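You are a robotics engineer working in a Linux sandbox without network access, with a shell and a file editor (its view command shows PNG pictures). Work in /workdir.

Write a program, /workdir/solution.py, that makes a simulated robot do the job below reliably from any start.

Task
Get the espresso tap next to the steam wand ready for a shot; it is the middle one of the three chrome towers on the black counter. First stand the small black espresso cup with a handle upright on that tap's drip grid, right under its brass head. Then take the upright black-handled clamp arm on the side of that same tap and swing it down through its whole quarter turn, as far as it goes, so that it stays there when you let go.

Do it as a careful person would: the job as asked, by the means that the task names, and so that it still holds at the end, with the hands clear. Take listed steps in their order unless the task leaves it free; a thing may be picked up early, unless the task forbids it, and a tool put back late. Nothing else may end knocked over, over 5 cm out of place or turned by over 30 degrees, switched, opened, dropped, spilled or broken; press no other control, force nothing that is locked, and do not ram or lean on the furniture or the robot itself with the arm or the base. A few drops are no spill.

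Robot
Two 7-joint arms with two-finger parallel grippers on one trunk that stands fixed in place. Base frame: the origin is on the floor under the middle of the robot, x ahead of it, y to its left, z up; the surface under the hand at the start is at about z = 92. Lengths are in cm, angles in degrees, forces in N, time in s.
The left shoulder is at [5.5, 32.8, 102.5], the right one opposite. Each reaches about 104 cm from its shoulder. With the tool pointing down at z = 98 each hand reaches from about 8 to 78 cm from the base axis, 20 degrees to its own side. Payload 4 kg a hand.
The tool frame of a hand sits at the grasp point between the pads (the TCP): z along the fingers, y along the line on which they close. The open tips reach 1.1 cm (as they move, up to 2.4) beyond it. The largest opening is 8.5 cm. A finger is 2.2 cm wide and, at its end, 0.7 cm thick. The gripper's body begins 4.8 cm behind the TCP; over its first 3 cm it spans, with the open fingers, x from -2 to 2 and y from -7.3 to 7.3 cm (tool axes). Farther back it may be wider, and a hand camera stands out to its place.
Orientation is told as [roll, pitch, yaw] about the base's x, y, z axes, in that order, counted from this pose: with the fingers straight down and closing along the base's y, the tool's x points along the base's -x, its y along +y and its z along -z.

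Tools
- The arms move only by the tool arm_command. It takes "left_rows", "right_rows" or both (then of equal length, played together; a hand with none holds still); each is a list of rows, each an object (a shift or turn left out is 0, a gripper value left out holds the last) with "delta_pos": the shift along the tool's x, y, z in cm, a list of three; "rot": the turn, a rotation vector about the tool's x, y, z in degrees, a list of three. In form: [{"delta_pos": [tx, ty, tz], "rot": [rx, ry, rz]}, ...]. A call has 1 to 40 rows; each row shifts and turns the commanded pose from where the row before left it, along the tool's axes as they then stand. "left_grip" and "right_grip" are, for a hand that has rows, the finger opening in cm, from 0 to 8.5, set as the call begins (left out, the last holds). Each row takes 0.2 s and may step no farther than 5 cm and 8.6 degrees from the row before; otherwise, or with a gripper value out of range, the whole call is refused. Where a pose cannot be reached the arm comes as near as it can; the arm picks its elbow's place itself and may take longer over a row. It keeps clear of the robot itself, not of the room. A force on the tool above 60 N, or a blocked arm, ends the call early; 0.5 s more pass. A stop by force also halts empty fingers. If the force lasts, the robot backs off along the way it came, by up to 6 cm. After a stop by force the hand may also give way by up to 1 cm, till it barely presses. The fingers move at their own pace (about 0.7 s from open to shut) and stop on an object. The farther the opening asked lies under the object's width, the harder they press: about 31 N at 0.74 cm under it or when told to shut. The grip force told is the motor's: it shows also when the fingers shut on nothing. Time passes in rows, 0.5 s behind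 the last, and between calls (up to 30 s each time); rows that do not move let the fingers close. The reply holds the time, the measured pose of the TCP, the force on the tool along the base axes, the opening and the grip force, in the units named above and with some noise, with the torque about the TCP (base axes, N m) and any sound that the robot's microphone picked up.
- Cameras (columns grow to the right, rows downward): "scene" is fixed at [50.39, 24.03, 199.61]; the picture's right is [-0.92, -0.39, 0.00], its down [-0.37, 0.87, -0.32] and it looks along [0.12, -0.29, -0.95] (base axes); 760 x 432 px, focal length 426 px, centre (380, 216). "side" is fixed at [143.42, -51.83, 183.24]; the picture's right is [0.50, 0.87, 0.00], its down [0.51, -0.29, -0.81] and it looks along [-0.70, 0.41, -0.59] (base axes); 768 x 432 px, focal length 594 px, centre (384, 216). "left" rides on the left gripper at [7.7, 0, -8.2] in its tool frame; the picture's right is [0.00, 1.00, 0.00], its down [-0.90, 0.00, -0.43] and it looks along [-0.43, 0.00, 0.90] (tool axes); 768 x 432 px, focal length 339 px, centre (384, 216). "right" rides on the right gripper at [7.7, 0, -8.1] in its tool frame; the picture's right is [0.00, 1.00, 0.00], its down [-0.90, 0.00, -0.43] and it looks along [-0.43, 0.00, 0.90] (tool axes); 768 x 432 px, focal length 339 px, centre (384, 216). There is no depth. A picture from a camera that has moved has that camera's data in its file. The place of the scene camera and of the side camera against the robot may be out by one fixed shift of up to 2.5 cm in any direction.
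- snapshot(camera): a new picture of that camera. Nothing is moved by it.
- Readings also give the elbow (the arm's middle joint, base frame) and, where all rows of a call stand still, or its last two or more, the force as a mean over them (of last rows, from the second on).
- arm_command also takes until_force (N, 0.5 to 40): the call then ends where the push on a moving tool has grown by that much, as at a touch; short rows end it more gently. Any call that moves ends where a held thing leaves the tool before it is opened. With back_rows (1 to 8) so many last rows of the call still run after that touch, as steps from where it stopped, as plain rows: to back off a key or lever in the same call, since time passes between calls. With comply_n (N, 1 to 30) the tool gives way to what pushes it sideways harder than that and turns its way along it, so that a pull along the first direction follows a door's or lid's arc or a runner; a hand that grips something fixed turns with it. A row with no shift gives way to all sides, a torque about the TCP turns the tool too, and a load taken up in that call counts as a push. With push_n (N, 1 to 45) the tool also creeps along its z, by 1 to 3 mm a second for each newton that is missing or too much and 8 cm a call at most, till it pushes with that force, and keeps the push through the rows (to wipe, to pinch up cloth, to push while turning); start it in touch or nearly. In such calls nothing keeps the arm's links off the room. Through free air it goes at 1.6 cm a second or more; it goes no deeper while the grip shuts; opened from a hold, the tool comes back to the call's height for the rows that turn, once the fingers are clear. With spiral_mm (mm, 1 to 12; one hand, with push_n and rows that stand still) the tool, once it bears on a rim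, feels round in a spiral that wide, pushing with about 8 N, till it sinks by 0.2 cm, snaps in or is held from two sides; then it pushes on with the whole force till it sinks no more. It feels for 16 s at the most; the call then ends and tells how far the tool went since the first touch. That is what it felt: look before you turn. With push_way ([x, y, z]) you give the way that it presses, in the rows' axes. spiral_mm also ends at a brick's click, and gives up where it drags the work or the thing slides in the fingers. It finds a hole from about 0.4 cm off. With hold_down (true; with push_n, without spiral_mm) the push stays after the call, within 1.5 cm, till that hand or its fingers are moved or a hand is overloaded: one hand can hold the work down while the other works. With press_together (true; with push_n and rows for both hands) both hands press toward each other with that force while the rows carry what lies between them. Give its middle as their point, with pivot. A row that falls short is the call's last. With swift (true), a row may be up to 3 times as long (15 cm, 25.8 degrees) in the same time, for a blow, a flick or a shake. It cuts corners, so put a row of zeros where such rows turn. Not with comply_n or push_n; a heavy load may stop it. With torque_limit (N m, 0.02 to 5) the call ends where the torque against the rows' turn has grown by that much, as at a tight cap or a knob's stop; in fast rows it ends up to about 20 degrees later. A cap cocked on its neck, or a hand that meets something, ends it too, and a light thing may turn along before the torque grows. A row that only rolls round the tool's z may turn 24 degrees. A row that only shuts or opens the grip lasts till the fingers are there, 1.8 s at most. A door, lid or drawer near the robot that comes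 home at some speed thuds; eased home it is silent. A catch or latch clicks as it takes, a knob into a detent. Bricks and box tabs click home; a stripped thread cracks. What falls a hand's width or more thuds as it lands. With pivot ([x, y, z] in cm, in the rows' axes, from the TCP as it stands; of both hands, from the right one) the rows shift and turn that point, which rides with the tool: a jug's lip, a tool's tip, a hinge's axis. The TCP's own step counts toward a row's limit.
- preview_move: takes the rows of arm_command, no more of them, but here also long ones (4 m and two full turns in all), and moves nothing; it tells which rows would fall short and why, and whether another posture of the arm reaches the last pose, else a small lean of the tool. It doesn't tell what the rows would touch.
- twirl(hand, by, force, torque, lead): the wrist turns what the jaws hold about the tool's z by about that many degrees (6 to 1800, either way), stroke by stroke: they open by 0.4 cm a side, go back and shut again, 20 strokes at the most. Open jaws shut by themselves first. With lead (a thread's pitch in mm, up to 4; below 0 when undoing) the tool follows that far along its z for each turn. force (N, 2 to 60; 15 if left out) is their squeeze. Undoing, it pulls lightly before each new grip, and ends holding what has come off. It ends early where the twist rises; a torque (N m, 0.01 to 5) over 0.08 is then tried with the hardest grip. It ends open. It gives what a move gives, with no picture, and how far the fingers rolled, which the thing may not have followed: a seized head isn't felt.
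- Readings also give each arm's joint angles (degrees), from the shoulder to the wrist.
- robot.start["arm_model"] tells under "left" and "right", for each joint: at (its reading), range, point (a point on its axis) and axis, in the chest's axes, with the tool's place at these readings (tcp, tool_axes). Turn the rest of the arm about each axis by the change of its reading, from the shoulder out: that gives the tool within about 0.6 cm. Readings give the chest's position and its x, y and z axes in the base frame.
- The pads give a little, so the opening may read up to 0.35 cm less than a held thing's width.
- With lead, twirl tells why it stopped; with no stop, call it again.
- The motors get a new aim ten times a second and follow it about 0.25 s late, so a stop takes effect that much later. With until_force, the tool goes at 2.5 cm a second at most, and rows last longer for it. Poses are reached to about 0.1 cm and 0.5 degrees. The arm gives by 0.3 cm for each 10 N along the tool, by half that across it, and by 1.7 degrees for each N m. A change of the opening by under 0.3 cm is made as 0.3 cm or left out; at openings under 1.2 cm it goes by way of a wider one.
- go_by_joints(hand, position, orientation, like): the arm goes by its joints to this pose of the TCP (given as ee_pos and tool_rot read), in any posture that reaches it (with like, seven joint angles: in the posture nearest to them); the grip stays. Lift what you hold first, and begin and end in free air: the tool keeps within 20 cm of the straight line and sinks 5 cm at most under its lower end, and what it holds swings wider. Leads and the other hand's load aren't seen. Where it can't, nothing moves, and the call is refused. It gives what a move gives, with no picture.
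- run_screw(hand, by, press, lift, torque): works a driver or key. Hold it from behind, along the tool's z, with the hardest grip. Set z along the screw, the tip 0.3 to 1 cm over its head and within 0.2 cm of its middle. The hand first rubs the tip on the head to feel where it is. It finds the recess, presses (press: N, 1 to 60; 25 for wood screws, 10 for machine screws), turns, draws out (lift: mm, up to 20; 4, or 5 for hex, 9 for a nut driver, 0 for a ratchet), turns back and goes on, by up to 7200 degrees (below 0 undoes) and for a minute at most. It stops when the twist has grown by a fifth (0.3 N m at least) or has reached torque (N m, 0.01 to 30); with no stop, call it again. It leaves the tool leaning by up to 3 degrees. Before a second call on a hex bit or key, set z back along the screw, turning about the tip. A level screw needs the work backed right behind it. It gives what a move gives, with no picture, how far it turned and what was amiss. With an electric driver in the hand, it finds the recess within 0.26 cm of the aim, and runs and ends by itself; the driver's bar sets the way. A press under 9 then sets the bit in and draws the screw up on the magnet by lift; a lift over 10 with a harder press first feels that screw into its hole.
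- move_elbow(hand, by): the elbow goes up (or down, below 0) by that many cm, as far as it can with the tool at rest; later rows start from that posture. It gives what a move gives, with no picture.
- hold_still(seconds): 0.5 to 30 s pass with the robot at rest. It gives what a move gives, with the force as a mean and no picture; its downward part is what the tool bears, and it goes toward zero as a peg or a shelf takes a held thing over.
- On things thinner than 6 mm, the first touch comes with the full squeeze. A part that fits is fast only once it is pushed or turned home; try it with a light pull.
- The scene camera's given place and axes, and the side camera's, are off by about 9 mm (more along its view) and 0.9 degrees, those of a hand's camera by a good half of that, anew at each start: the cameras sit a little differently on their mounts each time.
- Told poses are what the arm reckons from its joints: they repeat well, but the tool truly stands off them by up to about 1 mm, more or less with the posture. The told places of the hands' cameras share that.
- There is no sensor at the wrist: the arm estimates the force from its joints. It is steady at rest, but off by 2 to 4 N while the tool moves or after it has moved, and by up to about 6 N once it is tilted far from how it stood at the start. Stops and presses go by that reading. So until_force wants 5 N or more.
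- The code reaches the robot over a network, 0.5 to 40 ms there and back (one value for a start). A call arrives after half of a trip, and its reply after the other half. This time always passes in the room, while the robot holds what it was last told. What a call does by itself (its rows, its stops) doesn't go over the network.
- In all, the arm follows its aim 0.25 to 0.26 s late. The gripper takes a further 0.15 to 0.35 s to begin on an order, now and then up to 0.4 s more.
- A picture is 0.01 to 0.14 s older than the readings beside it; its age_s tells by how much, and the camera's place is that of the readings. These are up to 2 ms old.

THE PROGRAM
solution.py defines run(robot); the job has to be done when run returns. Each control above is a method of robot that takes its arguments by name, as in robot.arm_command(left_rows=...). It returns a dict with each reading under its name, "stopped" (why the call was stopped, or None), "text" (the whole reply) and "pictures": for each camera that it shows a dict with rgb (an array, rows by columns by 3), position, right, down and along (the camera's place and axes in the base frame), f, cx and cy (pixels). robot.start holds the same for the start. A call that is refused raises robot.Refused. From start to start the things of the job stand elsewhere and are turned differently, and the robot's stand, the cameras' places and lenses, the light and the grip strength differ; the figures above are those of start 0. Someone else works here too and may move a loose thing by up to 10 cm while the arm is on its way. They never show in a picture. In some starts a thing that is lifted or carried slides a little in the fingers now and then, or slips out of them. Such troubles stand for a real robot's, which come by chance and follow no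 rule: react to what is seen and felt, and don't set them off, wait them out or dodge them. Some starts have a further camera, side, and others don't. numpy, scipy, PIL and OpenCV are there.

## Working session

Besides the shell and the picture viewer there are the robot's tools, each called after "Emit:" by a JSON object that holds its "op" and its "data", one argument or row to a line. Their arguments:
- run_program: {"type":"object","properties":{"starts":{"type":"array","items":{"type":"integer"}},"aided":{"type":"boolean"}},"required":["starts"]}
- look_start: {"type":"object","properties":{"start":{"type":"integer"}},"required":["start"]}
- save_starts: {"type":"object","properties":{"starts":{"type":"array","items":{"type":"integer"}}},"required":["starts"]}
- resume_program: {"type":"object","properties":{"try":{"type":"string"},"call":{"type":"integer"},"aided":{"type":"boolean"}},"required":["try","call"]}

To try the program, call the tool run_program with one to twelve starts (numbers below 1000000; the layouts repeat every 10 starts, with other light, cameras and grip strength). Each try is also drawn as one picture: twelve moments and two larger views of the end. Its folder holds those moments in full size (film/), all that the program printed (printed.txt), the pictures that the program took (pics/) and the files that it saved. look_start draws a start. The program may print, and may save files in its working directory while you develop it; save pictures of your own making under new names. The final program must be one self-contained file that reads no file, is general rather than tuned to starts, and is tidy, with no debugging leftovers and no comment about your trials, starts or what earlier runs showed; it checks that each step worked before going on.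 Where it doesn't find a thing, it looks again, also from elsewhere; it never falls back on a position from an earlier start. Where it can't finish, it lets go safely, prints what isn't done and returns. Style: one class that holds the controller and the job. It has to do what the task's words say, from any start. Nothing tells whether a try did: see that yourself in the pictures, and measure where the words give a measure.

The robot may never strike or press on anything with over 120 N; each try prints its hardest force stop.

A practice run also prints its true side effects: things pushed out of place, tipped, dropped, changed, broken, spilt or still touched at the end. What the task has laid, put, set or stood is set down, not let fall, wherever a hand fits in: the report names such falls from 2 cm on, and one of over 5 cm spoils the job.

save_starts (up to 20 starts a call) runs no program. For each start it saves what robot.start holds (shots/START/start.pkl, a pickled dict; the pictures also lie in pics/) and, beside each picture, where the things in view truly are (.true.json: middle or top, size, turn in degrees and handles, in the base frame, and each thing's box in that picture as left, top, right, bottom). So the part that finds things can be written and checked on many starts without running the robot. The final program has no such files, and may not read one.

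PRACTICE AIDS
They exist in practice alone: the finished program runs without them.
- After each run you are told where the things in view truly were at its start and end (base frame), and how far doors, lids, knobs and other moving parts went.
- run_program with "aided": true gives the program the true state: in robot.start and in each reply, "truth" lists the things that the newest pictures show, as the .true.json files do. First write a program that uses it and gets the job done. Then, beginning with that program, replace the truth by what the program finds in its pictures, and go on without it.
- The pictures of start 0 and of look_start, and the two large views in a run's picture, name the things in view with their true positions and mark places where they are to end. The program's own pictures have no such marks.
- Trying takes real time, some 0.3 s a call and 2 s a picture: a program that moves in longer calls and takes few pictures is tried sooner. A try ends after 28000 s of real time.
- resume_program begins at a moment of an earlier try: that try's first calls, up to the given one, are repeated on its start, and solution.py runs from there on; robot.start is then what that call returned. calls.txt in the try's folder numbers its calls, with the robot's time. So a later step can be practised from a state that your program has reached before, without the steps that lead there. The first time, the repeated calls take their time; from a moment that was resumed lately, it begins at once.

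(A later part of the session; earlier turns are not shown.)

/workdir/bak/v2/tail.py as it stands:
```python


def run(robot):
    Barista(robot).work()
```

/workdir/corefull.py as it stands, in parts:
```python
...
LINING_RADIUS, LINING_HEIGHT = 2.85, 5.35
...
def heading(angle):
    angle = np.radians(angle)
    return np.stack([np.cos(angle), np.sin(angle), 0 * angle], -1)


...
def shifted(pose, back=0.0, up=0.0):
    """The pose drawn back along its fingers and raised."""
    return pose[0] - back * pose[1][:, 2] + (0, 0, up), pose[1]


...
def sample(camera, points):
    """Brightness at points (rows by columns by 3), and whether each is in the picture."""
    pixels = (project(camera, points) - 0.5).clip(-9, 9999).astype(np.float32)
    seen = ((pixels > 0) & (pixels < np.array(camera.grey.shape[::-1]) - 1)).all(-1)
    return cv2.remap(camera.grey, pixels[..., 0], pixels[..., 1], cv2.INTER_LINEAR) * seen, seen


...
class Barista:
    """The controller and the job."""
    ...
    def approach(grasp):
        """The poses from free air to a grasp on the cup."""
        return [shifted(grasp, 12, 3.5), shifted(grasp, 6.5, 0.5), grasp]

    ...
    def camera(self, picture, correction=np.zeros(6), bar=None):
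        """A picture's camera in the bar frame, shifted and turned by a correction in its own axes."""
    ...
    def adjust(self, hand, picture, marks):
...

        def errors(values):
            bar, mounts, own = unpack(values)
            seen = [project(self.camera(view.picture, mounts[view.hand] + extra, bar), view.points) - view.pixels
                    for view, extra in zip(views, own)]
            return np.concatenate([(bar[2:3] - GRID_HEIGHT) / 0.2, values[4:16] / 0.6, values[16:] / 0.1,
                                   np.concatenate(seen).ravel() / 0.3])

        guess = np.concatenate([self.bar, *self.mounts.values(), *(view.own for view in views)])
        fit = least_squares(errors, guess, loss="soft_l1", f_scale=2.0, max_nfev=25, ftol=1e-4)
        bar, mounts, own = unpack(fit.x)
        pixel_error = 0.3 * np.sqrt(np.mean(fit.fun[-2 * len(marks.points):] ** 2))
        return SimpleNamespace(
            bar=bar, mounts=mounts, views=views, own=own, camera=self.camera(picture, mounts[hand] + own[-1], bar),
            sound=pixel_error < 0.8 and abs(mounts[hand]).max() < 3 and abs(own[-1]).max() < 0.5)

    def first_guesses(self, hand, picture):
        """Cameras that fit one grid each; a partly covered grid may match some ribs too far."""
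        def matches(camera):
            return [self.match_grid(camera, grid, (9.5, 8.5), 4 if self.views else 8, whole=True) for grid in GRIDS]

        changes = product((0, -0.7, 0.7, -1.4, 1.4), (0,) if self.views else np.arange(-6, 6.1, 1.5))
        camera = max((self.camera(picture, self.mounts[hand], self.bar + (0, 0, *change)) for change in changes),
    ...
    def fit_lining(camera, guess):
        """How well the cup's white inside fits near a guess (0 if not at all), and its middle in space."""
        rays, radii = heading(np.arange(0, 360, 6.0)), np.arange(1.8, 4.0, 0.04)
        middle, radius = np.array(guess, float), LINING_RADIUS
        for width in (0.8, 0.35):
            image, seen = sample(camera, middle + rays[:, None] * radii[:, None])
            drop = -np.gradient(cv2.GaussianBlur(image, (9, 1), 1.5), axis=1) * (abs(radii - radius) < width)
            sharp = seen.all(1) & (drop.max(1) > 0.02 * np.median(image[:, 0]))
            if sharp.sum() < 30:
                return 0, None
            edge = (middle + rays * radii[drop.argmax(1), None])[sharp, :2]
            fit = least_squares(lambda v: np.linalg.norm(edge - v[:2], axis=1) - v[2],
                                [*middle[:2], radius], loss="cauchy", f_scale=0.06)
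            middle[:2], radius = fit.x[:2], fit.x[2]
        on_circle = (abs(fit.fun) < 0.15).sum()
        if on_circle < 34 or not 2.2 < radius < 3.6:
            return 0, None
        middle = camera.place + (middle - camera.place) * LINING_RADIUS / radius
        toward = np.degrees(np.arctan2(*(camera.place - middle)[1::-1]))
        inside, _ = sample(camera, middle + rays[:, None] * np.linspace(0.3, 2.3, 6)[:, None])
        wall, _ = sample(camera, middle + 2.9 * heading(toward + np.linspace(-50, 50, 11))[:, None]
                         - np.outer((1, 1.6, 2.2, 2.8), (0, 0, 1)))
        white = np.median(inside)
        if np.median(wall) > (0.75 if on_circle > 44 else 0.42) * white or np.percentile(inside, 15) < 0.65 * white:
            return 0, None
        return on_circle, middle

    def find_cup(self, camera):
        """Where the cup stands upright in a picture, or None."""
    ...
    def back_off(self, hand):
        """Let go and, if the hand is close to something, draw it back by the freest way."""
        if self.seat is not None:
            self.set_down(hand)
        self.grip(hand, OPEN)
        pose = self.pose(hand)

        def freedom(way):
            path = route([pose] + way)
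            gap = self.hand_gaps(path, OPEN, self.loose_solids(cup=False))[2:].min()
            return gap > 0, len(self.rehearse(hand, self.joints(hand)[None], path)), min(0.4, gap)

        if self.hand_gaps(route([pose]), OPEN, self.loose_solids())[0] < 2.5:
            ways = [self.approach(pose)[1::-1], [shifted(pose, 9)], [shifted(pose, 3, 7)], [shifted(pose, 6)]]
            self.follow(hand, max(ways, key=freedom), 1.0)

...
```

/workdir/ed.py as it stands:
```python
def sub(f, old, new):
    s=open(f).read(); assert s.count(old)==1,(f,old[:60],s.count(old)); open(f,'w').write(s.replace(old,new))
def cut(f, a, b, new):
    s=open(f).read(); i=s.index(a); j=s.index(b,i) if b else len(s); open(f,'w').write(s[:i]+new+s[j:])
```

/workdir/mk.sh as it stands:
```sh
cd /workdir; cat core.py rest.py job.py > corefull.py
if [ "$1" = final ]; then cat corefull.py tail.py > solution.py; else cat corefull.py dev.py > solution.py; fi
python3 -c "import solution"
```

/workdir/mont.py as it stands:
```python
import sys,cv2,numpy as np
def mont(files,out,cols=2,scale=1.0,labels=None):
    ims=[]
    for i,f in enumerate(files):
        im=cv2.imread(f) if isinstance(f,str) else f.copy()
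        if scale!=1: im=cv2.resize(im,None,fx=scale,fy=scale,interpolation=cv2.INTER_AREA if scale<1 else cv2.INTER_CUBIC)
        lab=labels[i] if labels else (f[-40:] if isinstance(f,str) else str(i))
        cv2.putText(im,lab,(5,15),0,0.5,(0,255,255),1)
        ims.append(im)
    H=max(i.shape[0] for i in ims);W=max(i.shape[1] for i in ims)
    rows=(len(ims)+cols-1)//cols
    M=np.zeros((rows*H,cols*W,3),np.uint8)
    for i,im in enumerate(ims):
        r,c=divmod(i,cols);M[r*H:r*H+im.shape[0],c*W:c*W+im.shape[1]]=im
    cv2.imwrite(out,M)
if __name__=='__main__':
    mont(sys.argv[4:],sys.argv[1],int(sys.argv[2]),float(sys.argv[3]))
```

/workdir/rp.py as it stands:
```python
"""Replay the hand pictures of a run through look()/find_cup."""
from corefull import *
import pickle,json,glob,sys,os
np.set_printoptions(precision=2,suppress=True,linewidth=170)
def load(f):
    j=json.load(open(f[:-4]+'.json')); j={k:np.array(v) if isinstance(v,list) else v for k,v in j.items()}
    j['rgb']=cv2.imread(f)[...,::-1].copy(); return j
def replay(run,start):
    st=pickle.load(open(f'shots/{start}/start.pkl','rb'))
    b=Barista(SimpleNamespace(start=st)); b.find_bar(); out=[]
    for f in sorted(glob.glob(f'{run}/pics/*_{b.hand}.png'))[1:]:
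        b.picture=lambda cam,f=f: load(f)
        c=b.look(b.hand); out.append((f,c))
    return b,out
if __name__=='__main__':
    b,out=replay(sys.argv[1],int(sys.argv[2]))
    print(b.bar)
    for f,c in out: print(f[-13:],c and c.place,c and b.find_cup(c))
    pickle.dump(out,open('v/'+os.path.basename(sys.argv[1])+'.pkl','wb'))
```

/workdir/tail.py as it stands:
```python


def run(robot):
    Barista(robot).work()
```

View /workdir/v/m.png

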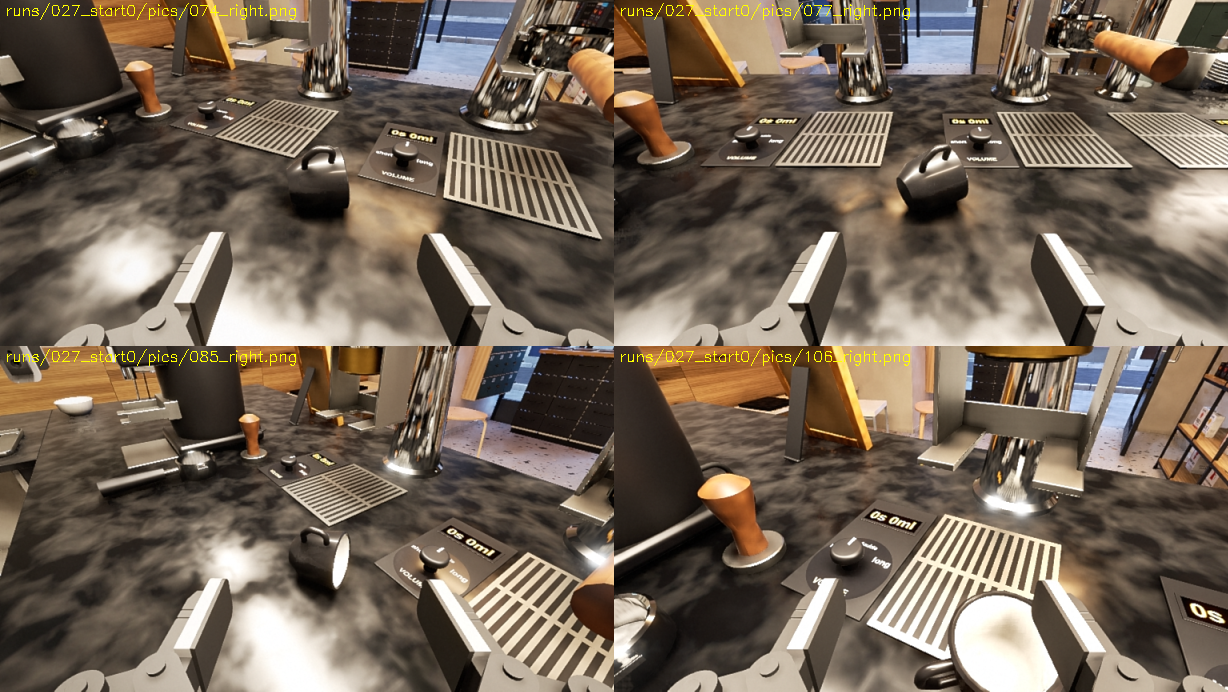

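```bash
cd /workdir; export OMP_NUM_THREADS=1 OPENBLAS_NUM_THREADS=1; ls runs/027_start0/pics/*right.png | tail -9 > /tmp/f; python3 mont.py v/m.png 3 0.6 $(cat /tmp/f); grep -c "view_from False" runs/027_start0/log.txt; python3 - <<'E'
from rp import *
b=Barista(SimpleNamespace(start=pickle.load(open('shots/0/start.pkl','rb'))))
V=pickle.load(open('runs/027_start0/views.pkl','rb'))
for v in V[-9:]:
    c=v['cam']; c.grey=c.grey.astype(np.float32); print(round(v['time']),c.place,b.find_cup(c),b.fit_lining(c,np.array([-10.6,28.6,5.6])))
E
```

```text
5
187 [-19.93  29.27  19.6 ] None (0, None)
194 [-12.96  20.48  19.6 ] None (0, None)
203 [-33.54  21.44  19.69] None (np.int64(38), array([-13.84,  27.98,   7.44]))
207 [-33.64   6.67  23.63] None (np.int64(36), array([-13.4,  26.3,   7.6]))
212 [-33.89   7.65  19.69] None (0, None)
216 [-33.81  22.71  19.61] None (0, None)
225 [-27.55  11.62  19.64] None (np.int64(34), array([-12.08,  27.43,   6.65]))
232 [-27.57 -18.41  19.66] None (0, None)
236 [-27.13  -9.23  19.6 ] None (0, None)
```

View /workdir/v/m.png

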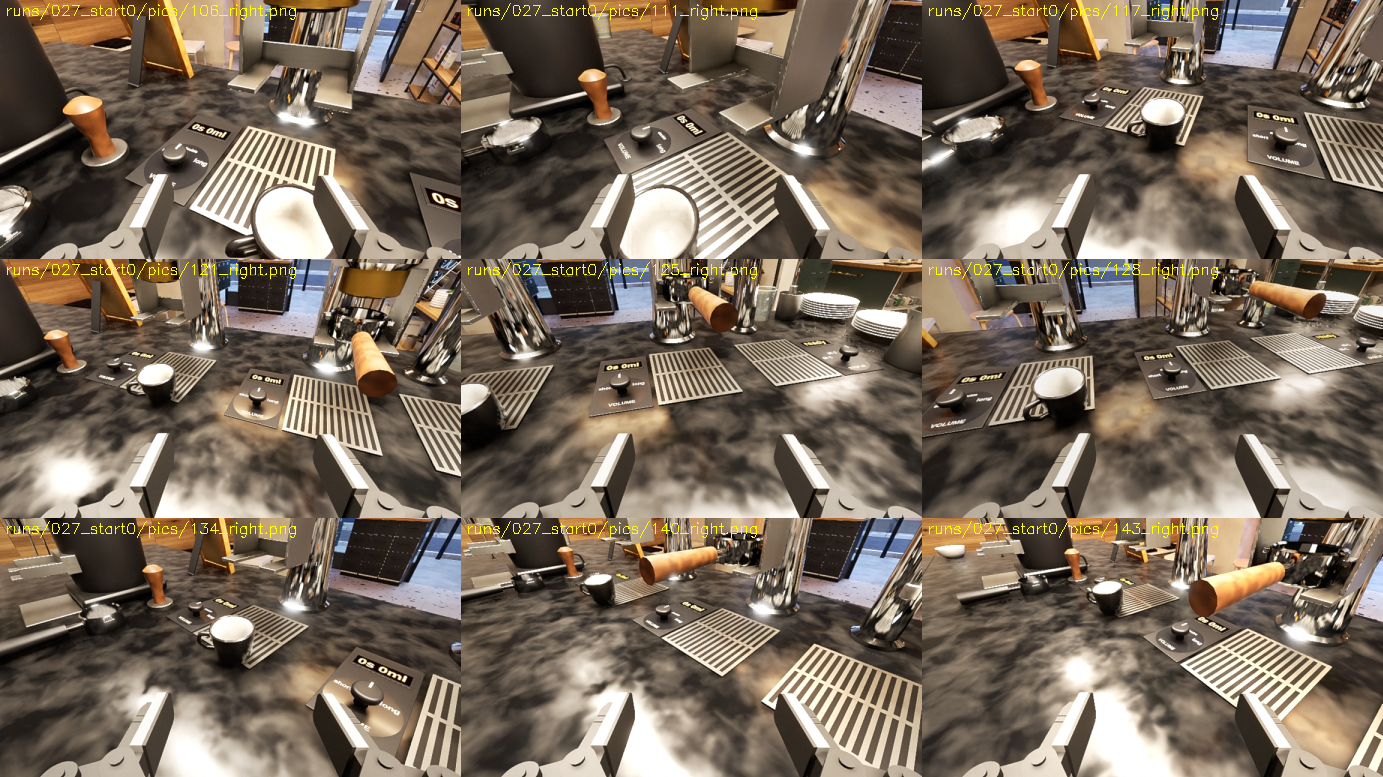

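```bash
cd /workdir; export OMP_NUM_THREADS=1 OPENBLAS_NUM_THREADS=1; cp corefull.py corefull_prev.py; python3 - <<'E'
from ed import *
cut('rest.py','        rays, radii = heading(np.arange(0, 360, 6.0))','        middle = camera.place + (middle - camera.place) * LINING_RADIUS / radius','''        def errors(values):
            centre, normal = np.r_[values[:2], middle[2]] - camera.place, np.r_[-values[3:], 1]
            edge = sights * (centre @ normal) / (sights @ normal)[:, None]
            return np.r_[np.linalg.norm(edge - centre, axis=1) - values[2], np.repeat(values[3:], 5)]

        rays, radii = heading(np.arange(0, 360, 6.0)), np.arange(1.8, 4.0, 0.04)
        middle, radius, slope = np.array(guess, float), LINING_RADIUS, np.zeros(2)
        for width in (0.8, 0.35):
            image, seen = sample(camera, middle + rays[:, None] * radii[:, None])
            drop = -np.gradient(cv2.GaussianBlur(image, (9, 1), 1.5), axis=1) * (abs(radii - radius) < width)
            sharp = seen.all(1) & (drop.max(1) > 0.02 * np.median(image[:, 0]))
            if sharp.sum() < 30:
                return 0, None
            sights = (middle + rays * radii[drop.argmax(1), None])[sharp] - camera.place
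            fit = least_squares(errors, [*middle[:2], radius, *slope], loss="cauchy", f_scale=0.06)
            middle[:2], radius, slope = fit.x[:2], fit.x[2], fit.x[3:]
            rays[:, 2] = rays[:, :2] @ slope
        on_circle = (abs(fit.fun[:len(sights)]) < 0.15).sum()
        if on_circle < 34 or not 2.2 < radius < 3.6 or np.linalg.norm(slope) > 0.2:
            return 0, None
''')
sub('rest.py','''"""How well the cup's white inside fits near a guess (0 if not at all), and its middle in space."""''',
'''"""How well the cup's white inside fits near a guess (0 if not at all), and its middle in space.

        The rim may slope a little, as it does when the cup stands across the edge of a grid.
        """''')
sub('job.py','''            ways = [self.approach(pose)[1::-1], [shifted(pose, 9)], [shifted(pose, 3, 7)], [shifted(pose, 6)]]
''','''            ways = [self.approach(pose)[1::-1]] + [[shifted(pose, *way)] for way in ((9, 0), (3, 7), (6, 0), (0, 10))]
''')
E
sh mk.sh; cat > cf3.py <<'E'
from rp import *
import corefull_prev as old, time
st=SimpleNamespace(start=pickle.load(open('shots/0/start.pkl','rb'))); b=Barista(st); o=old.Barista(st)
stats=dict(both=0,old=0,new=0,none=0); D=[]; E=[]; tn=to=0
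for r in sorted(glob.glob(sys.argv[1])):
    if not os.path.exists(r+'/views.pkl'): continue
    for i,v in enumerate(pickle.load(open(r+'/views.pkl','rb'))):
        c=v['cam']; c.grey=c.grey.astype(np.float32)
        t=time.time(); p=o.find_cup(c); to+=time.time()-t; t=time.time(); q=b.find_cup(c); tn+=time.time()-t
        T=[t for t in v['truth'] or [] if t['name']=='espresso cup']
        true=(np.array(T[0]['centre'])-v['bar'][:3]-1.3*heading(T[0]['yaw']))*(1,1,0) if T else None
        k='both' if p is not None and q is not None else 'old' if p is not None else 'new' if q is not None else 'none'; stats[k]+=1
        if k=='both':
            D.append(np.linalg.norm(p-q))
            if T and T[0]['tilt']<2: E.append((np.linalg.norm(p-true),np.linalg.norm(q-true)))
        if k in('old','new') or k=='both' and D[-1]>0.3: print(r[5:],i,k,p if p is None else p[:2],q if q is None else q[:2],T and (true[:2],T[0]['tilt']))
print(stats,'diff',np.percentile(D,[50,90,99]),'err',E and np.percentile(E,[50,90,99],axis=0).T,'%.0f %.0f'%(to,tn))
E
time python3 cf3.py 'runs/02[0127]*'
```

```text
020_start0 5 new None [ 1.28 44.6 ] (array([ 1.6 , 44.26]), 0)
020_start1 2 new None [ 0.82 37.97] (array([ 0.82, 37.99]), 0)
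020_start1 5 new None [ 1.66 46.55] (array([ 1.64, 46.22]), 0)
020_start3 4 new None [-6.3  47.62] (array([-1.43, 40.22]), 37)
020_start5 2 new None [ 2.14 32.76] (array([ 1.97, 32.58]), 0)
027_start0 2 new None [ 0.37 38.03] (array([ 0.8 , 38.01]), 0)
027_start0 13 new None [-10.72  28.59] (array([-9.99, 28.35]), 6)
027_start0 14 new None [-10.68  28.62] (array([-9.99, 28.35]), 6)
027_start0 16 new None [-10.76  28.58] (array([-10.06,  28.36]), 6)
027_start0 17 new None [-10.72  28.58] (array([-10.05,  28.36]), 6)
027_start0 18 new None [-10.59  28.91] (array([-10.03,  28.34]), 6)
027_start0 19 new None [-10.61  28.83] (array([-10.01,  28.34]), 6)
027_start1 2 new None [ 0.77 37.9 ] (array([ 0.82, 38.02]), 0)
{'both': 119, 'old': 0, 'new': 13, 'none': 127} diff [0.07 0.22 0.28] err [[0.29 0.65 1.31]
 [0.29 0.67 1.36]] 27 39
real	1m6.097s
user	1m4.169s
sys	0m2.024s
```

```bash
cd /workdir && ls && cat mk.sh && wc -l core.py rest.py job.py tail.py dev.py
```

```text
bak
cal.py
calpics.pkl
cf.py
cf2.py
cf3.py
core.py
core_old.py
corefull.py
corefull_prev.py
cov.py
dev.py
ed.py
exp1.py
exp2.py
exp3.py
exp4.py
exp5.py
exp6.py
fl.py
hg.py
hv.py
job.py
lg.py
lg2.py
lib.py
lv.py
lv2.py
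lv3.py
lv4.py
ly.py
ly10.py
ly2.py
ly3.py
ly4.py
ly5.py
ly6.py
ly7.py
ly8.py
ly9.py
lz.py
mk.sh
mkres.py
mont.py
pics
pl1.py
pl2.py
pl3.py
pl4.py
res.py
rest.py
rest_old.py
rg.py
rg2.py
rp.py
runs
shots
sim.py
solution.py
start0
t1.py
t10.py
t2.py
t3.py
t4.py
t5.py
t6.py
t7.py
t8.py
t9.py
tail.py
tipdata.py
tipdev.py
tm.py
tm2.py
tp.py
tp0.py
tp1.py
tp2.py
v
wire.py
zoom.py
cd /workdir; cat core.py rest.py job.py > corefull.py
if [ "$1" = final ]; then cat corefull.py tail.py > solution.py; else cat corefull.py dev.py > solution.py; fi
python3 -c "import solution"
  482 core.py
  409 rest.py
  237 job.py
    4 tail.py
   52 dev.py
 1184 total
```

```bash
cd /workdir && sh mk.sh final && wc -l solution.py && sed -n 1,420p solution.py
```

```text
1132 solution.py
"""Stand the espresso cup under the middle tap, then swing that tap's clamp arm down.

Lengths are in cm and angles in degrees. All planning is done in the bar frame: its origin
lies on the middle tap's drip grid right under the brass head, x points to the towers, z up.
"""
from itertools import product
from types import SimpleNamespace

import cv2
import numpy as np
from scipy.interpolate import CubicSpline
from scipy.optimize import least_squares
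from scipy.spatial.transform import Rotation

HANDS = ("left", "right")
DOWN = np.diag([-1.0, 1.0, -1.0])  # the tool's axes at roll = pitch = yaw = 0
OPEN = 8.5
LENS = (7.7, 0.0, -8.2)  # the hand camera's place in the tool frame

# The espresso bar.
GRID_HEIGHT = 92.3
GRIDS = ((-2.0, 32.0), (-2.0, 0.0), (-2.0, -19.5))
RIB_PITCH = 13 / 12
LEVER_PIVOT = np.array([1.0, -6.2, 24.2])
LEVER_LEAN, LEVER_TRAVEL = 12.0, 85.0
LEVER_LENGTH, LEVER_HOLD = 9.5, 7.7
TAMPER_TINT = (0.24, 0.27)  # red over green, and green over blue

# The cup, and how it is held.
CUP_RADIUS, CUP_HEIGHT, CUP_HANDLE = 3.1, 5.55, 5.5
LINING_RADIUS, LINING_HEIGHT = 2.85, 5.35
HANDLE_LINE = ((2.9, 4.37), (3.6, 4.5), (4.4, 4.4), (4.85, 3.9), (4.95, 3.3), (4.65, 2.6), (4.0, 2.0),
               (3.2, 1.65), (2.5, 1.6))  # radius and height along the middle of the handle's tube
DIRECTIONS = np.arange(0, 360, 3.0)
HOLD_DIPS = (9, 3, 20, 15, 30)
FULL_HOLDS, TIP_HOLDS = (0.2, 0.6, 1.0, 1.4), (1.9, 2.4)  # how far beyond the TCP the cup's axis lies
LIFT = 1.1
UNDER_HEAD = 1.2  # how far off the head's axis the cup may stand at the most

# The cup when it lies on its side.
CUP_WALL = np.array([(0, 1.8), (1.75, 2.67), (CUP_HEIGHT, CUP_RADIUS)])  # height and radius
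LYING_TILT, LYING_MIDDLE = 82, 2.75
LYING_BALLS = ((-0.6, 0, 0, 2.9), (1.6, 0, 0.2, 3.1), (0.4, 3.8, -1.6, 1.2), (0.4, -3.8, -1.6, 1.2))
FREE_SPOTS = ((-17, 19), (-22, 22), (-28, 22), (-23, 33), (-28, 8))  # on the bare counter before the taps


def tap_solids(y):
    return [
        (-4.6, 3.9, y + 2.2, y + 5.1, 11.7, 12.3, 0), (-4.6, 3.9, y - 5.1, y - 2.2, 11.7, 12.3, 0),  # rails
        (-2.2, 3.9, y - 5.2, y + 5.2, 11.7, 22.5, 0),  # fork
        (0, 0, y, y, 17.2, 28.5, 4.6), (0, 0, y, y, 28, 30.6, 1.3),  # head
        (-10.6, 0, y - 1.2, y + 1.2, 28.7, 31.1, 0),  # paddle
        (-0.1, 2.1, y - 7.2, y, 23.1, 25.3, 0),  # hub of the clamp arm
        (0, 16, y - 2.5, y + 2.5, 20, 27, 0), (16.5, 16.5, y, y, 0, 32, 5.5),  # tower
        (-5.8, -5.8, y + 12, y + 12, 0, 2.6, 1.6),  # dial
    ]


# Solids are (x from, x to, y from, y to, z from, z to, radius added all round in x and y).
SOLIDS = tap_solids(0) + tap_solids(32) + [
    (1, 3, 25.8, 25.8, 24, 34, 0.9),  # the other tap's clamp arm
    (0, 0, 0, 0, 12.2, 15.4, 3.7), (-16.3, 0, -1.35, 1.35, 12.5, 15.2, 0),  # portafilter
    (0, 0, -19.5, -19.5, 9, 39.5, 1.9), (0, 16, -20.5, -19.5, 14, 32, 3.5),  # steam wand and tower
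    (-5.8, -5.8, -31.5, -31.5, 0, 2.6, 1.6),  # steam dial
    (-14, -11, -46.5, -44, 0, 10, 5), (-35, 40, -90, -52, 0, 8, 0),  # jug, saucers
    (-50, 40, 59, 200, 0, 75, 0),  # where the grinder may be
    (-50, 10, 49, 58, 0, 3, 0), (-24, 20, 51, 58, 0, 9, 0),  # where spare portafilter and tamper may be
]


class Unfinished(Exception):
    """A step could not be done."""


def turn(axis, angle):
    return Rotation.from_euler(axis, angle, degrees=True).as_matrix()


def unit(vector):
    return vector / np.linalg.norm(vector, axis=-1, keepdims=True)


def heading(angle):
    angle = np.radians(angle)
    return np.stack([np.cos(angle), np.sin(angle), 0 * angle], -1)


def wrap(angle):
    return (angle + 180) % 360 - 180


def aim(yaw, dip):
    """Tool axes with the fingers pointing to yaw, dip below level, and the camera on top."""
    return turn("z", yaw) @ turn("y", dip) @ np.array([[0.0, 0, 1], [0, -1, 0], [1, 0, 0]])


def route(poses, step=1.5, swing=3.0):
    """Places and axes of the tool in small steps along straight legs through these poses."""
    places, axes = [poses[0][0]], [poses[0][1]]
    for (p0, r0), (p1, r1) in zip(poses, poses[1:]):
        spin = Rotation.from_matrix(r0.T @ r1).as_rotvec(degrees=True)
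        count = int(max(np.linalg.norm(p1 - p0) / step, np.linalg.norm(spin) / swing)) + 1
        share = np.arange(1, count + 1)[:, None] / count
        places += list(p0 + share * (p1 - p0))
        axes += list(r0 @ Rotation.from_rotvec(share * spin, degrees=True).as_matrix())
    return np.array(places), np.array(axes)


def shifted(pose, back=0.0, up=0.0):
    """The pose drawn back along its fingers and raised."""
    return pose[0] - back * pose[1][:, 2] + (0, 0, up), pose[1]


def fingertip(opening):
    """How far the tips reach beyond the TCP."""
    return 2.4 - 5.7 + np.sqrt(5.7 ** 2 - (opening / 2 - 0.55) ** 2)


def hand_balls(opening):
    """Balls (x, y, z, radius in the tool frame) that fill gripper, cameras and wrist."""
    half, tip = opening / 2, fingertip(opening)
    outer = np.linspace((half + 2.4, tip - 5), (5.3 + 0.11 * opening, -6.1 - 0.31 * opening), 5)
    inner = np.linspace((half + 0.8, tip - 4.5), (1.3, -7.7), 4)
    balls = []
    for a, b in product((-1, 1), repeat=2):
        balls += [(0.6 * a, b * (half + 0.55), tip - z, 0.55) for z in (0.5, 1.5, 2.5, 3.5)]
        balls += [(0.75 * a, b * y, z, 0.75) for y, z in outer]
        balls += [(1.3 * a, b * y, z, 0.7) for y, z in inner]
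    balls += [(0, y, z, 2.0) for y, z in ((0, -6.9), (-2, -8), (2, -8))]
    balls += [(x, y, z, 0.8) for x, y, _ in 4.5 * heading(np.arange(0, 360, 22.5)) for z in (-9, -11.5)]
    balls += [(0, 0, z, 3.85) for z in np.arange(-13, -31, -2.4)]
    balls += [(x, y, z, 0.75) for y in (-0.7, 0.7)
              for x, z in ((8.3, -9.05), (6.95, -9.65), (8.9, -10.3), (7.5, -10.9))]
    balls += [(5, 0, -11.5, 0.8)]
    balls += [(6, y, z, 1.55) for y in np.linspace(-3.1, 3.1, 5) for z in (-14.3, -15.7)]
    return np.array(balls)


def noted_cup(place, facing=None, votes=0 * DIRECTIONS):
    """Where the cup is, where its mouth faces if it lies, and what speaks for each direction of its handle."""
    return SimpleNamespace(place=np.array([place[0], place[1], 0.0]), facing=facing, votes=votes)


def lever_axis(angle):
    """The direction from the pivot along the clamp arm when it is swung down by this angle."""
    return turn("y", LEVER_LEAN - angle)[:, 2]


def project(camera, points):
    local = (points - camera.place) @ camera.axes
    return camera.middle + camera.f * local[..., :2] / np.maximum(local[..., 2:], 1e-3)


def sample(camera, points):
    """Brightness at points (rows by columns by 3), and whether each is in the picture."""
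    pixels = (project(camera, points) - 0.5).clip(-9, 9999).astype(np.float32)
    seen = ((pixels > 0) & (pixels < np.array(camera.grey.shape[::-1]) - 1)).all(-1)
    return cv2.remap(camera.grey, pixels[..., 0], pixels[..., 1], cv2.INTER_LINEAR) * seen, seen


def sheet(middle, half, cell, height=0.0):
    """A level raster of points; rows run with x and columns with y."""
    xs, ys = (m + cell * np.arange(-round(h / cell), round(h / cell) + 1) for m, h in zip(middle, half))
    return np.stack(np.meshgrid(xs, ys, [height], indexing="ij"), -1)[:, :, 0]


def grid_pattern(points):
    """The brightness that the drip grids should have at these points."""
    shade = np.full(points.shape[:2], 55.0, np.float32)
    for x, y in GRIDS:
        u, v = abs(points[..., 0] - x), abs(points[..., 1] - y)
        slot = (u > 0.4) & (u < 7.8) & (v < 6.4) & (abs(v % RIB_PITCH - RIB_PITCH / 2) < 0.265)
        shade[(u < 8.5) & (v < 6.8) & ~slot] = 200
    return shade


def ribs(image, cell, contrast):
    """1 on bright ribs that run with x and are spaced like those of a drip grid, else 0."""
    image = cv2.blur(image, (1, 7))
    half = round(RIB_PITCH / 2 / cell)
    beside = np.maximum(np.roll(image, half, 1), np.roll(image, -half, 1))
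    return np.clip((image - beside) / (image + 20) / contrast - 0.3, 0, 1)


class Barista:
    """The controller and the job."""

    def __init__(self, robot):
        self.robot = robot
        self.readings = robot.start
        self.arms = {hand: self.read_arm(hand) for hand in HANDS}
        self.bar = np.array([0.0, 0.0, GRID_HEIGHT, 0.0])  # x, y, z and yaw in the base frame
        self.mounts = {hand: np.zeros(6) for hand in HANDS}
        self.views = []
        self.solids = np.array(SOLIDS, float)
        self.hand = None
        self.cup = None
        self.misses = []  # cameras of the latest pictures that show no upright cup
        self.seat = None  # where the held cup's foot is in the tool frame
        self.lever_angle = 0.0

    # ---- Kinematics ----

    def read_arm(self, hand):
        model = self.readings["arm_model"][hand]
        chest, origin = np.array(self.readings["chest axes"]).T, np.array(self.readings["chest position"])
        axes = unit(np.array(model["axis"]) @ chest.T)
        return SimpleNamespace(
            at=np.array(model["at"]), limits=np.array(model["range"]).T, axes=axes,
            cross=np.cross(np.eye(3), axes[:, None]), points=np.array(model["point"]) @ chest.T + origin,
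            tcp=chest @ model["tcp"] + origin,
            tool=Rotation.from_matrix(chest @ np.array(model["tool_axes"]).T).as_matrix())

    def joints(self, hand):
        return np.array(self.readings[f"{hand}_joint angles"])

    def opening(self, hand):
        return self.readings[f"{hand}_opening"]

    def pose(self, hand):
        back = turn("z", -self.bar[3])
        return (back @ (self.readings[f"{hand}_ee_pos"] - self.bar[:3]),
                back @ turn("xyz", self.readings[f"{hand}_tool_rot"]) @ DOWN)

    def forward(self, hand, postures):
        """Tool places, tool axes, joint places and joint axes for rows of joint angles."""
        arm, count = self.arms[hand], len(postures)
        rotation = np.tile(turn("z", -self.bar[3]), (count, 1, 1))
        shift = -rotation @ self.bar[:3]
        angles = np.radians(postures - arm.at)[:, :, None, None]
        steps = np.eye(3) + np.sin(angles) * arm.cross + (1 - np.cos(angles)) * (arm.cross @ arm.cross)
        points, axes = np.empty((2, count, 7, 3))
        for i in range(7):
            points[:, i], axes[:, i] = rotation @ arm.points[i] + shift, rotation @ arm.axes[i]
            rotation = rotation @ steps[:, i]
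            shift = points[:, i] - rotation @ arm.points[i]
        return rotation @ arm.tcp + shift, rotation @ arm.tool, points, axes

    def inverse(self, hand, postures, pose, rounds, fixed=()):
        """Bring postures to a pose by the least joint motion, as the arm does; also their misses."""
        low, high = self.arms[hand].limits
        for _ in range(rounds):
            place, tool, points, axes = self.forward(hand, postures)
            miss = np.c_[pose[0] - place, 30 * Rotation.from_matrix(pose[1] @ tool.swapaxes(1, 2)).as_rotvec()]
            slopes = np.concatenate([np.cross(axes, place[:, None] - points), 30 * axes], 2)
            slopes[:, list(fixed)] = 0
            change = np.degrees(slopes @ np.linalg.solve(
                slopes.swapaxes(1, 2) @ slopes + np.eye(6), miss[..., None]))[..., 0]
            change /= np.maximum(1, abs(change).max(1, keepdims=True) / 20)
            postures = np.clip(postures + change, low + 2.5, high - 2.5)
        return postures, np.linalg.norm(miss, axis=1)

    def postures(self, hand, pose):
        """Postures with a raised elbow that reach a pose, the most natural first."""
        wrist = shifted(pose, back=31)[0] - self.forward(hand, self.joints(hand)[None])[2][0, 1]
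        if not 25.5 < np.linalg.norm(wrist) < 72:
            return np.empty((0, 7))
        base = (np.degrees(np.arctan2(wrist[1], wrist[0])) + self.bar[3]) * self.arms[hand].axes[0, 2]
        seeds = np.array([(base, 40, swivel, 100, 0, -50, 0) for swivel in (0, 20, -20, 45, -45)], float)
        found, miss = self.inverse(hand, seeds, pose, 25, fixed=[2])
        return found[miss < 0.05]

    # ---- Clearance ----

    def gap(self, middles, radii, solids=()):
        """For each row of balls, their least distance from the counter and what stands on it."""
        solids = np.vstack([self.solids, *solids])
        low, high, rounding = solids[:, 0:6:2], solids[:, 1:6:2], solids[:, 6]
        every = middles.reshape(-1, 3)
        near = ((low - 16 < every.max(0)) & (high + 16 > every.min(0))).all(1)
        out = np.maximum(low[near] - middles[..., None, :], middles[..., None, :] - high[near]).clip(0)
        flat = (np.hypot(out[..., 0], out[..., 1]) - rounding[near]).clip(0)
        distance = np.minimum(np.hypot(flat, out[..., 2]).min(-1, initial=99), middles[..., 2] + 0.3)
        return (distance - radii).min(-1)

    def loose_solids(self, cup=True, lever=True):
        """The cup where it was last seen and the clamp arm as it now stands."""
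        solids = []
        if cup and self.cup is not None and self.seat is None:
            x, y, _ = self.cup.place
            solids.append((x, x, y, y, 0, CUP_HEIGHT, CUP_HANDLE))
        if lever:
            for reach in (3, 5, 7, 9):
                x, y, z = LEVER_PIVOT + reach * lever_axis(self.lever_angle)
                solids.append((x, x, y, y, z - 1, z + 1, 1))
        return solids

    def hand_gaps(self, path, opening, solids=(), load=()):
        balls = np.vstack([hand_balls(opening), *load])
        return self.gap(path[0][:, None] + balls[:, :3] @ path[1].swapaxes(1, 2), balls[:, 3], solids)

    def arm_balls(self, hand, postures):
        """Balls along upper arm, forearm and hand."""
        place, _, points, _ = self.forward(hand, postures)
        ends = points[:, 1], points[:, 3], points[:, 5], place
        middles = [a + (b - a) * s for a, b in zip(ends, ends[1:]) for s in np.arange(1, 7) / 6]
        return np.stack(middles, 1), np.array([4.8] * 5 + [6.0] + [4.2] * 5 + [5.2] + [4.5] * 2 + [8.0] * 4)

    def arm_gaps(self, hand, postures):
        """Least distance of the links from the room, and of the whole arm from the parked one."""
        middles, radii = self.arm_balls(hand, postures)
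        other = HANDS[hand == "left"]
        theirs, their_radii = self.arm_balls(other, self.arms[other].at[None])
        between = np.linalg.norm(middles[:, :, None] - theirs[0], axis=-1) - radii[:, None] - their_radii
        return np.minimum(self.gap(middles[:, 2:12], radii[2:12]), between.min((1, 2)))

    def hidden(self, hand, place):
        """Whether part of the bar stands between a hand's camera and the rim of a cup at this place."""
        tcp, axes = self.pose(hand)
        rim = place + (0, 0, LINING_HEIGHT) + LINING_RADIUS * heading(np.arange(0, 360, 30.0))
        return self.gap(np.linspace(tcp + axes @ LENS, rim, 40).reshape(1, -1, 3), 0.1)[0] < 0

    def rehearse(self, hand, postures, path):
        """Those postures from which the arm follows a path freely."""
        starts, trail = postures, []
        for pose in zip(*path):
            if not len(starts):
                return starts
            postures, miss = self.inverse(hand, postures, pose, 3)
            good = (miss < 0.15) & (abs(postures[:, 5]) > 12) & (postures[:, 3] > 15)
            starts, postures = starts[good], postures[good]
            trail = [earlier[good] for earlier in trail] + [postures]
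        return starts[np.array([self.arm_gaps(hand, own).min() > 1.2 for own in np.stack(trail, 1)], bool)]

    # ---- Planning ----

    @staticmethod
    def cup_pose(place, yaw, dip, depth, up=0.0):
        """The tool's pose, as low as its body allows, with a cup at this place depth beyond the TCP."""
        height = max(4.4, 5.77 - 0.15 * dip)
        return shifted((np.array([place[0], place[1], height]), aim(yaw, dip)), depth, up)

    @staticmethod
    def approach(grasp):
        """The poses from free air to a grasp on the cup."""
        return [shifted(grasp, 12, 3.5), shifted(grasp, 6.5, 0.5), grasp]

    def handle_room(self, yaw, depth):
        """The room to expect between the hand and the cup's handle, by all that was seen of it."""
        odds = np.exp((self.cup.votes - self.cup.votes.max()) / 0.25)
        along, across, _ = heading(abs(wrap(DIRECTIONS - yaw))).T
        beyond = along * CUP_RADIUS - across * (fingertip(2 * CUP_RADIUS) - depth) - 0.5
        between = np.minimum(OPEN / 2 - 0.4 - across * CUP_HANDLE, 5.1 + depth + along * CUP_HANDLE)
        return odds @ np.where(along > 0, beyond, between).clip(-1, 0.7) / odds.sum()

    def grasps(self, dip, depths):
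        """Ways to take the cup from the side, as (yaw, depth), the roomiest first."""
        rated = []
        for yaw, depth in product(range(-70, 75, 5), depths):
            path = route(self.approach(self.cup_pose(self.cup.place, yaw, dip, depth)))
            gap = self.hand_gaps(path, OPEN, self.loose_solids(cup=False)).min()
            if gap > (0.42 if depth in FULL_HOLDS else 0.3):
                rated.append((min(gap, 1.0) + self.handle_room(yaw, depth) - 0.5 * depth - abs(yaw - 20) / 400,
                              yaw, depth))
        return [way[1:] for way in sorted(rated, reverse=True)]

    def carries(self, yaw, dip, depth):
        """Low paths for the held cup: out, along the front and in under the head; lastly only out."""
        place, home = self.cup.place, (0, 0)
        tcp, axes = self.cup_pose(place, yaw, dip, depth)
        handle = 3.9 * heading(DIRECTIONS[self.cup.votes.argmax()])
        load = [(*(place + part + (0, 0, 3.3) - tcp) @ axes, radius) for part, radius in ((0, 3.3), (handle, 1.6))]
        solids = self.loose_solids(cup=False)

        def at(spot, facing, lift=LIFT):
            return self.cup_pose(spot, facing, dip, depth, lift)

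        def gap(poses, opening=2 * CUP_RADIUS, held=load):
            return min(1.0, self.hand_gaps(route(poses), opening, solids, held).min())

        def way_out(spot, facing, lane, lifts, slants):
            back = max(0, spot[0] - lane)
            return max(([at(spot, facing, lift), at((spot[0] - back, spot[1] - back * slant), facing, max(lift, LIFT))]
                        for lift, slant in product(lifts, np.tan(np.radians(slants)))), key=gap)

        slants = np.array([0.7, 0.35, 1, 0])
        exits = {lane: way_out(place, yaw, lane, (LIFT, 0.6 * LIFT), [*yaw * slants, 20, 40]) for lane in (-15, -18)}
        exits = {lane: leave for lane, leave in exits.items() if gap(leave) > 0.4}
        rated = []
        for facing in (-35, 35, 45, 55) if exits and depth in FULL_HOLDS else ():
            free = gap(self.approach(at(home, facing, 0)), OPEN, ())
            if np.linalg.norm(place) < 20:
                poses = max(([at(place, yaw, lift), at(home, facing)] for lift in (LIFT, 0.6 * LIFT)), key=gap)
                rated.append((min(free, gap(poses)), abs(facing - yaw) / 400, poses))
            for lane, leave in exits.items():
                enter = way_out(home, facing, lane, (LIFT,), facing * slants)[::-1]
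                least = min(free, gap(leave), gap(enter))
                x, y, _ = (leave[1][0] + enter[0][0]) / 2
                for bend in (0, 25, -25):
                    poses = leave + [at((min(x, lane), y), (yaw + facing) / 2 + bend)] + enter
                    rated.append((least, abs(facing - yaw) / 400 + (abs(bend) - lane) / 100, poses))
        for least, _, poses in sorted(rated, key=lambda way: way[1] - way[0]):
            if least > 0.4 and (len(poses) == 2 or gap(poses[1:4]) > 0.7):
                yield poses
        for lane in (-14, place[0] - 3.5, place[0] - 2)[depth in TIP_HOLDS:] if place[0] > -10 else ():
            poses = way_out(place, yaw, lane, (LIFT, 0.6 * LIFT, 3.3), [*yaw * slants, 20, 40, -20])
            standing = np.r_[poses[1][0][:2], tcp[2]], axes
            poses.append(shifted(standing, up=LIFT))
            if min(gap(poses), gap(self.approach(standing), OPEN, ())) > 0.3:
                yield poses

    def plan_cup(self, hand):
        """A grasp from which this arm can also carry the cup, with the postures to begin in."""
        for depths, dip in product((FULL_HOLDS, TIP_HOLDS), HOLD_DIPS):
            out_of_reach = set()
            for yaw, depth in self.grasps(dip, depths):
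                if yaw in out_of_reach:
                    continue
                approach = self.approach(self.cup_pose(self.cup.place, yaw, dip, depth))
                starts = self.rehearse(hand, self.postures(hand, approach[0]), route(approach))
                if not len(starts):
                    out_of_reach.add(yaw)
                    continue
                for poses in self.carries(yaw, dip, depth):
                    retreat = self.approach(shifted(poses[-1], up=-LIFT))[::-1]
                    able = self.rehearse(hand, starts, route(approach + poses + retreat, 2.5, 5))
                    if len(able):
                        return SimpleNamespace(yaw=yaw, hold=(dip, depth), carry=poses, postures=able)
                    out_of_reach.add(yaw)
        return None
```

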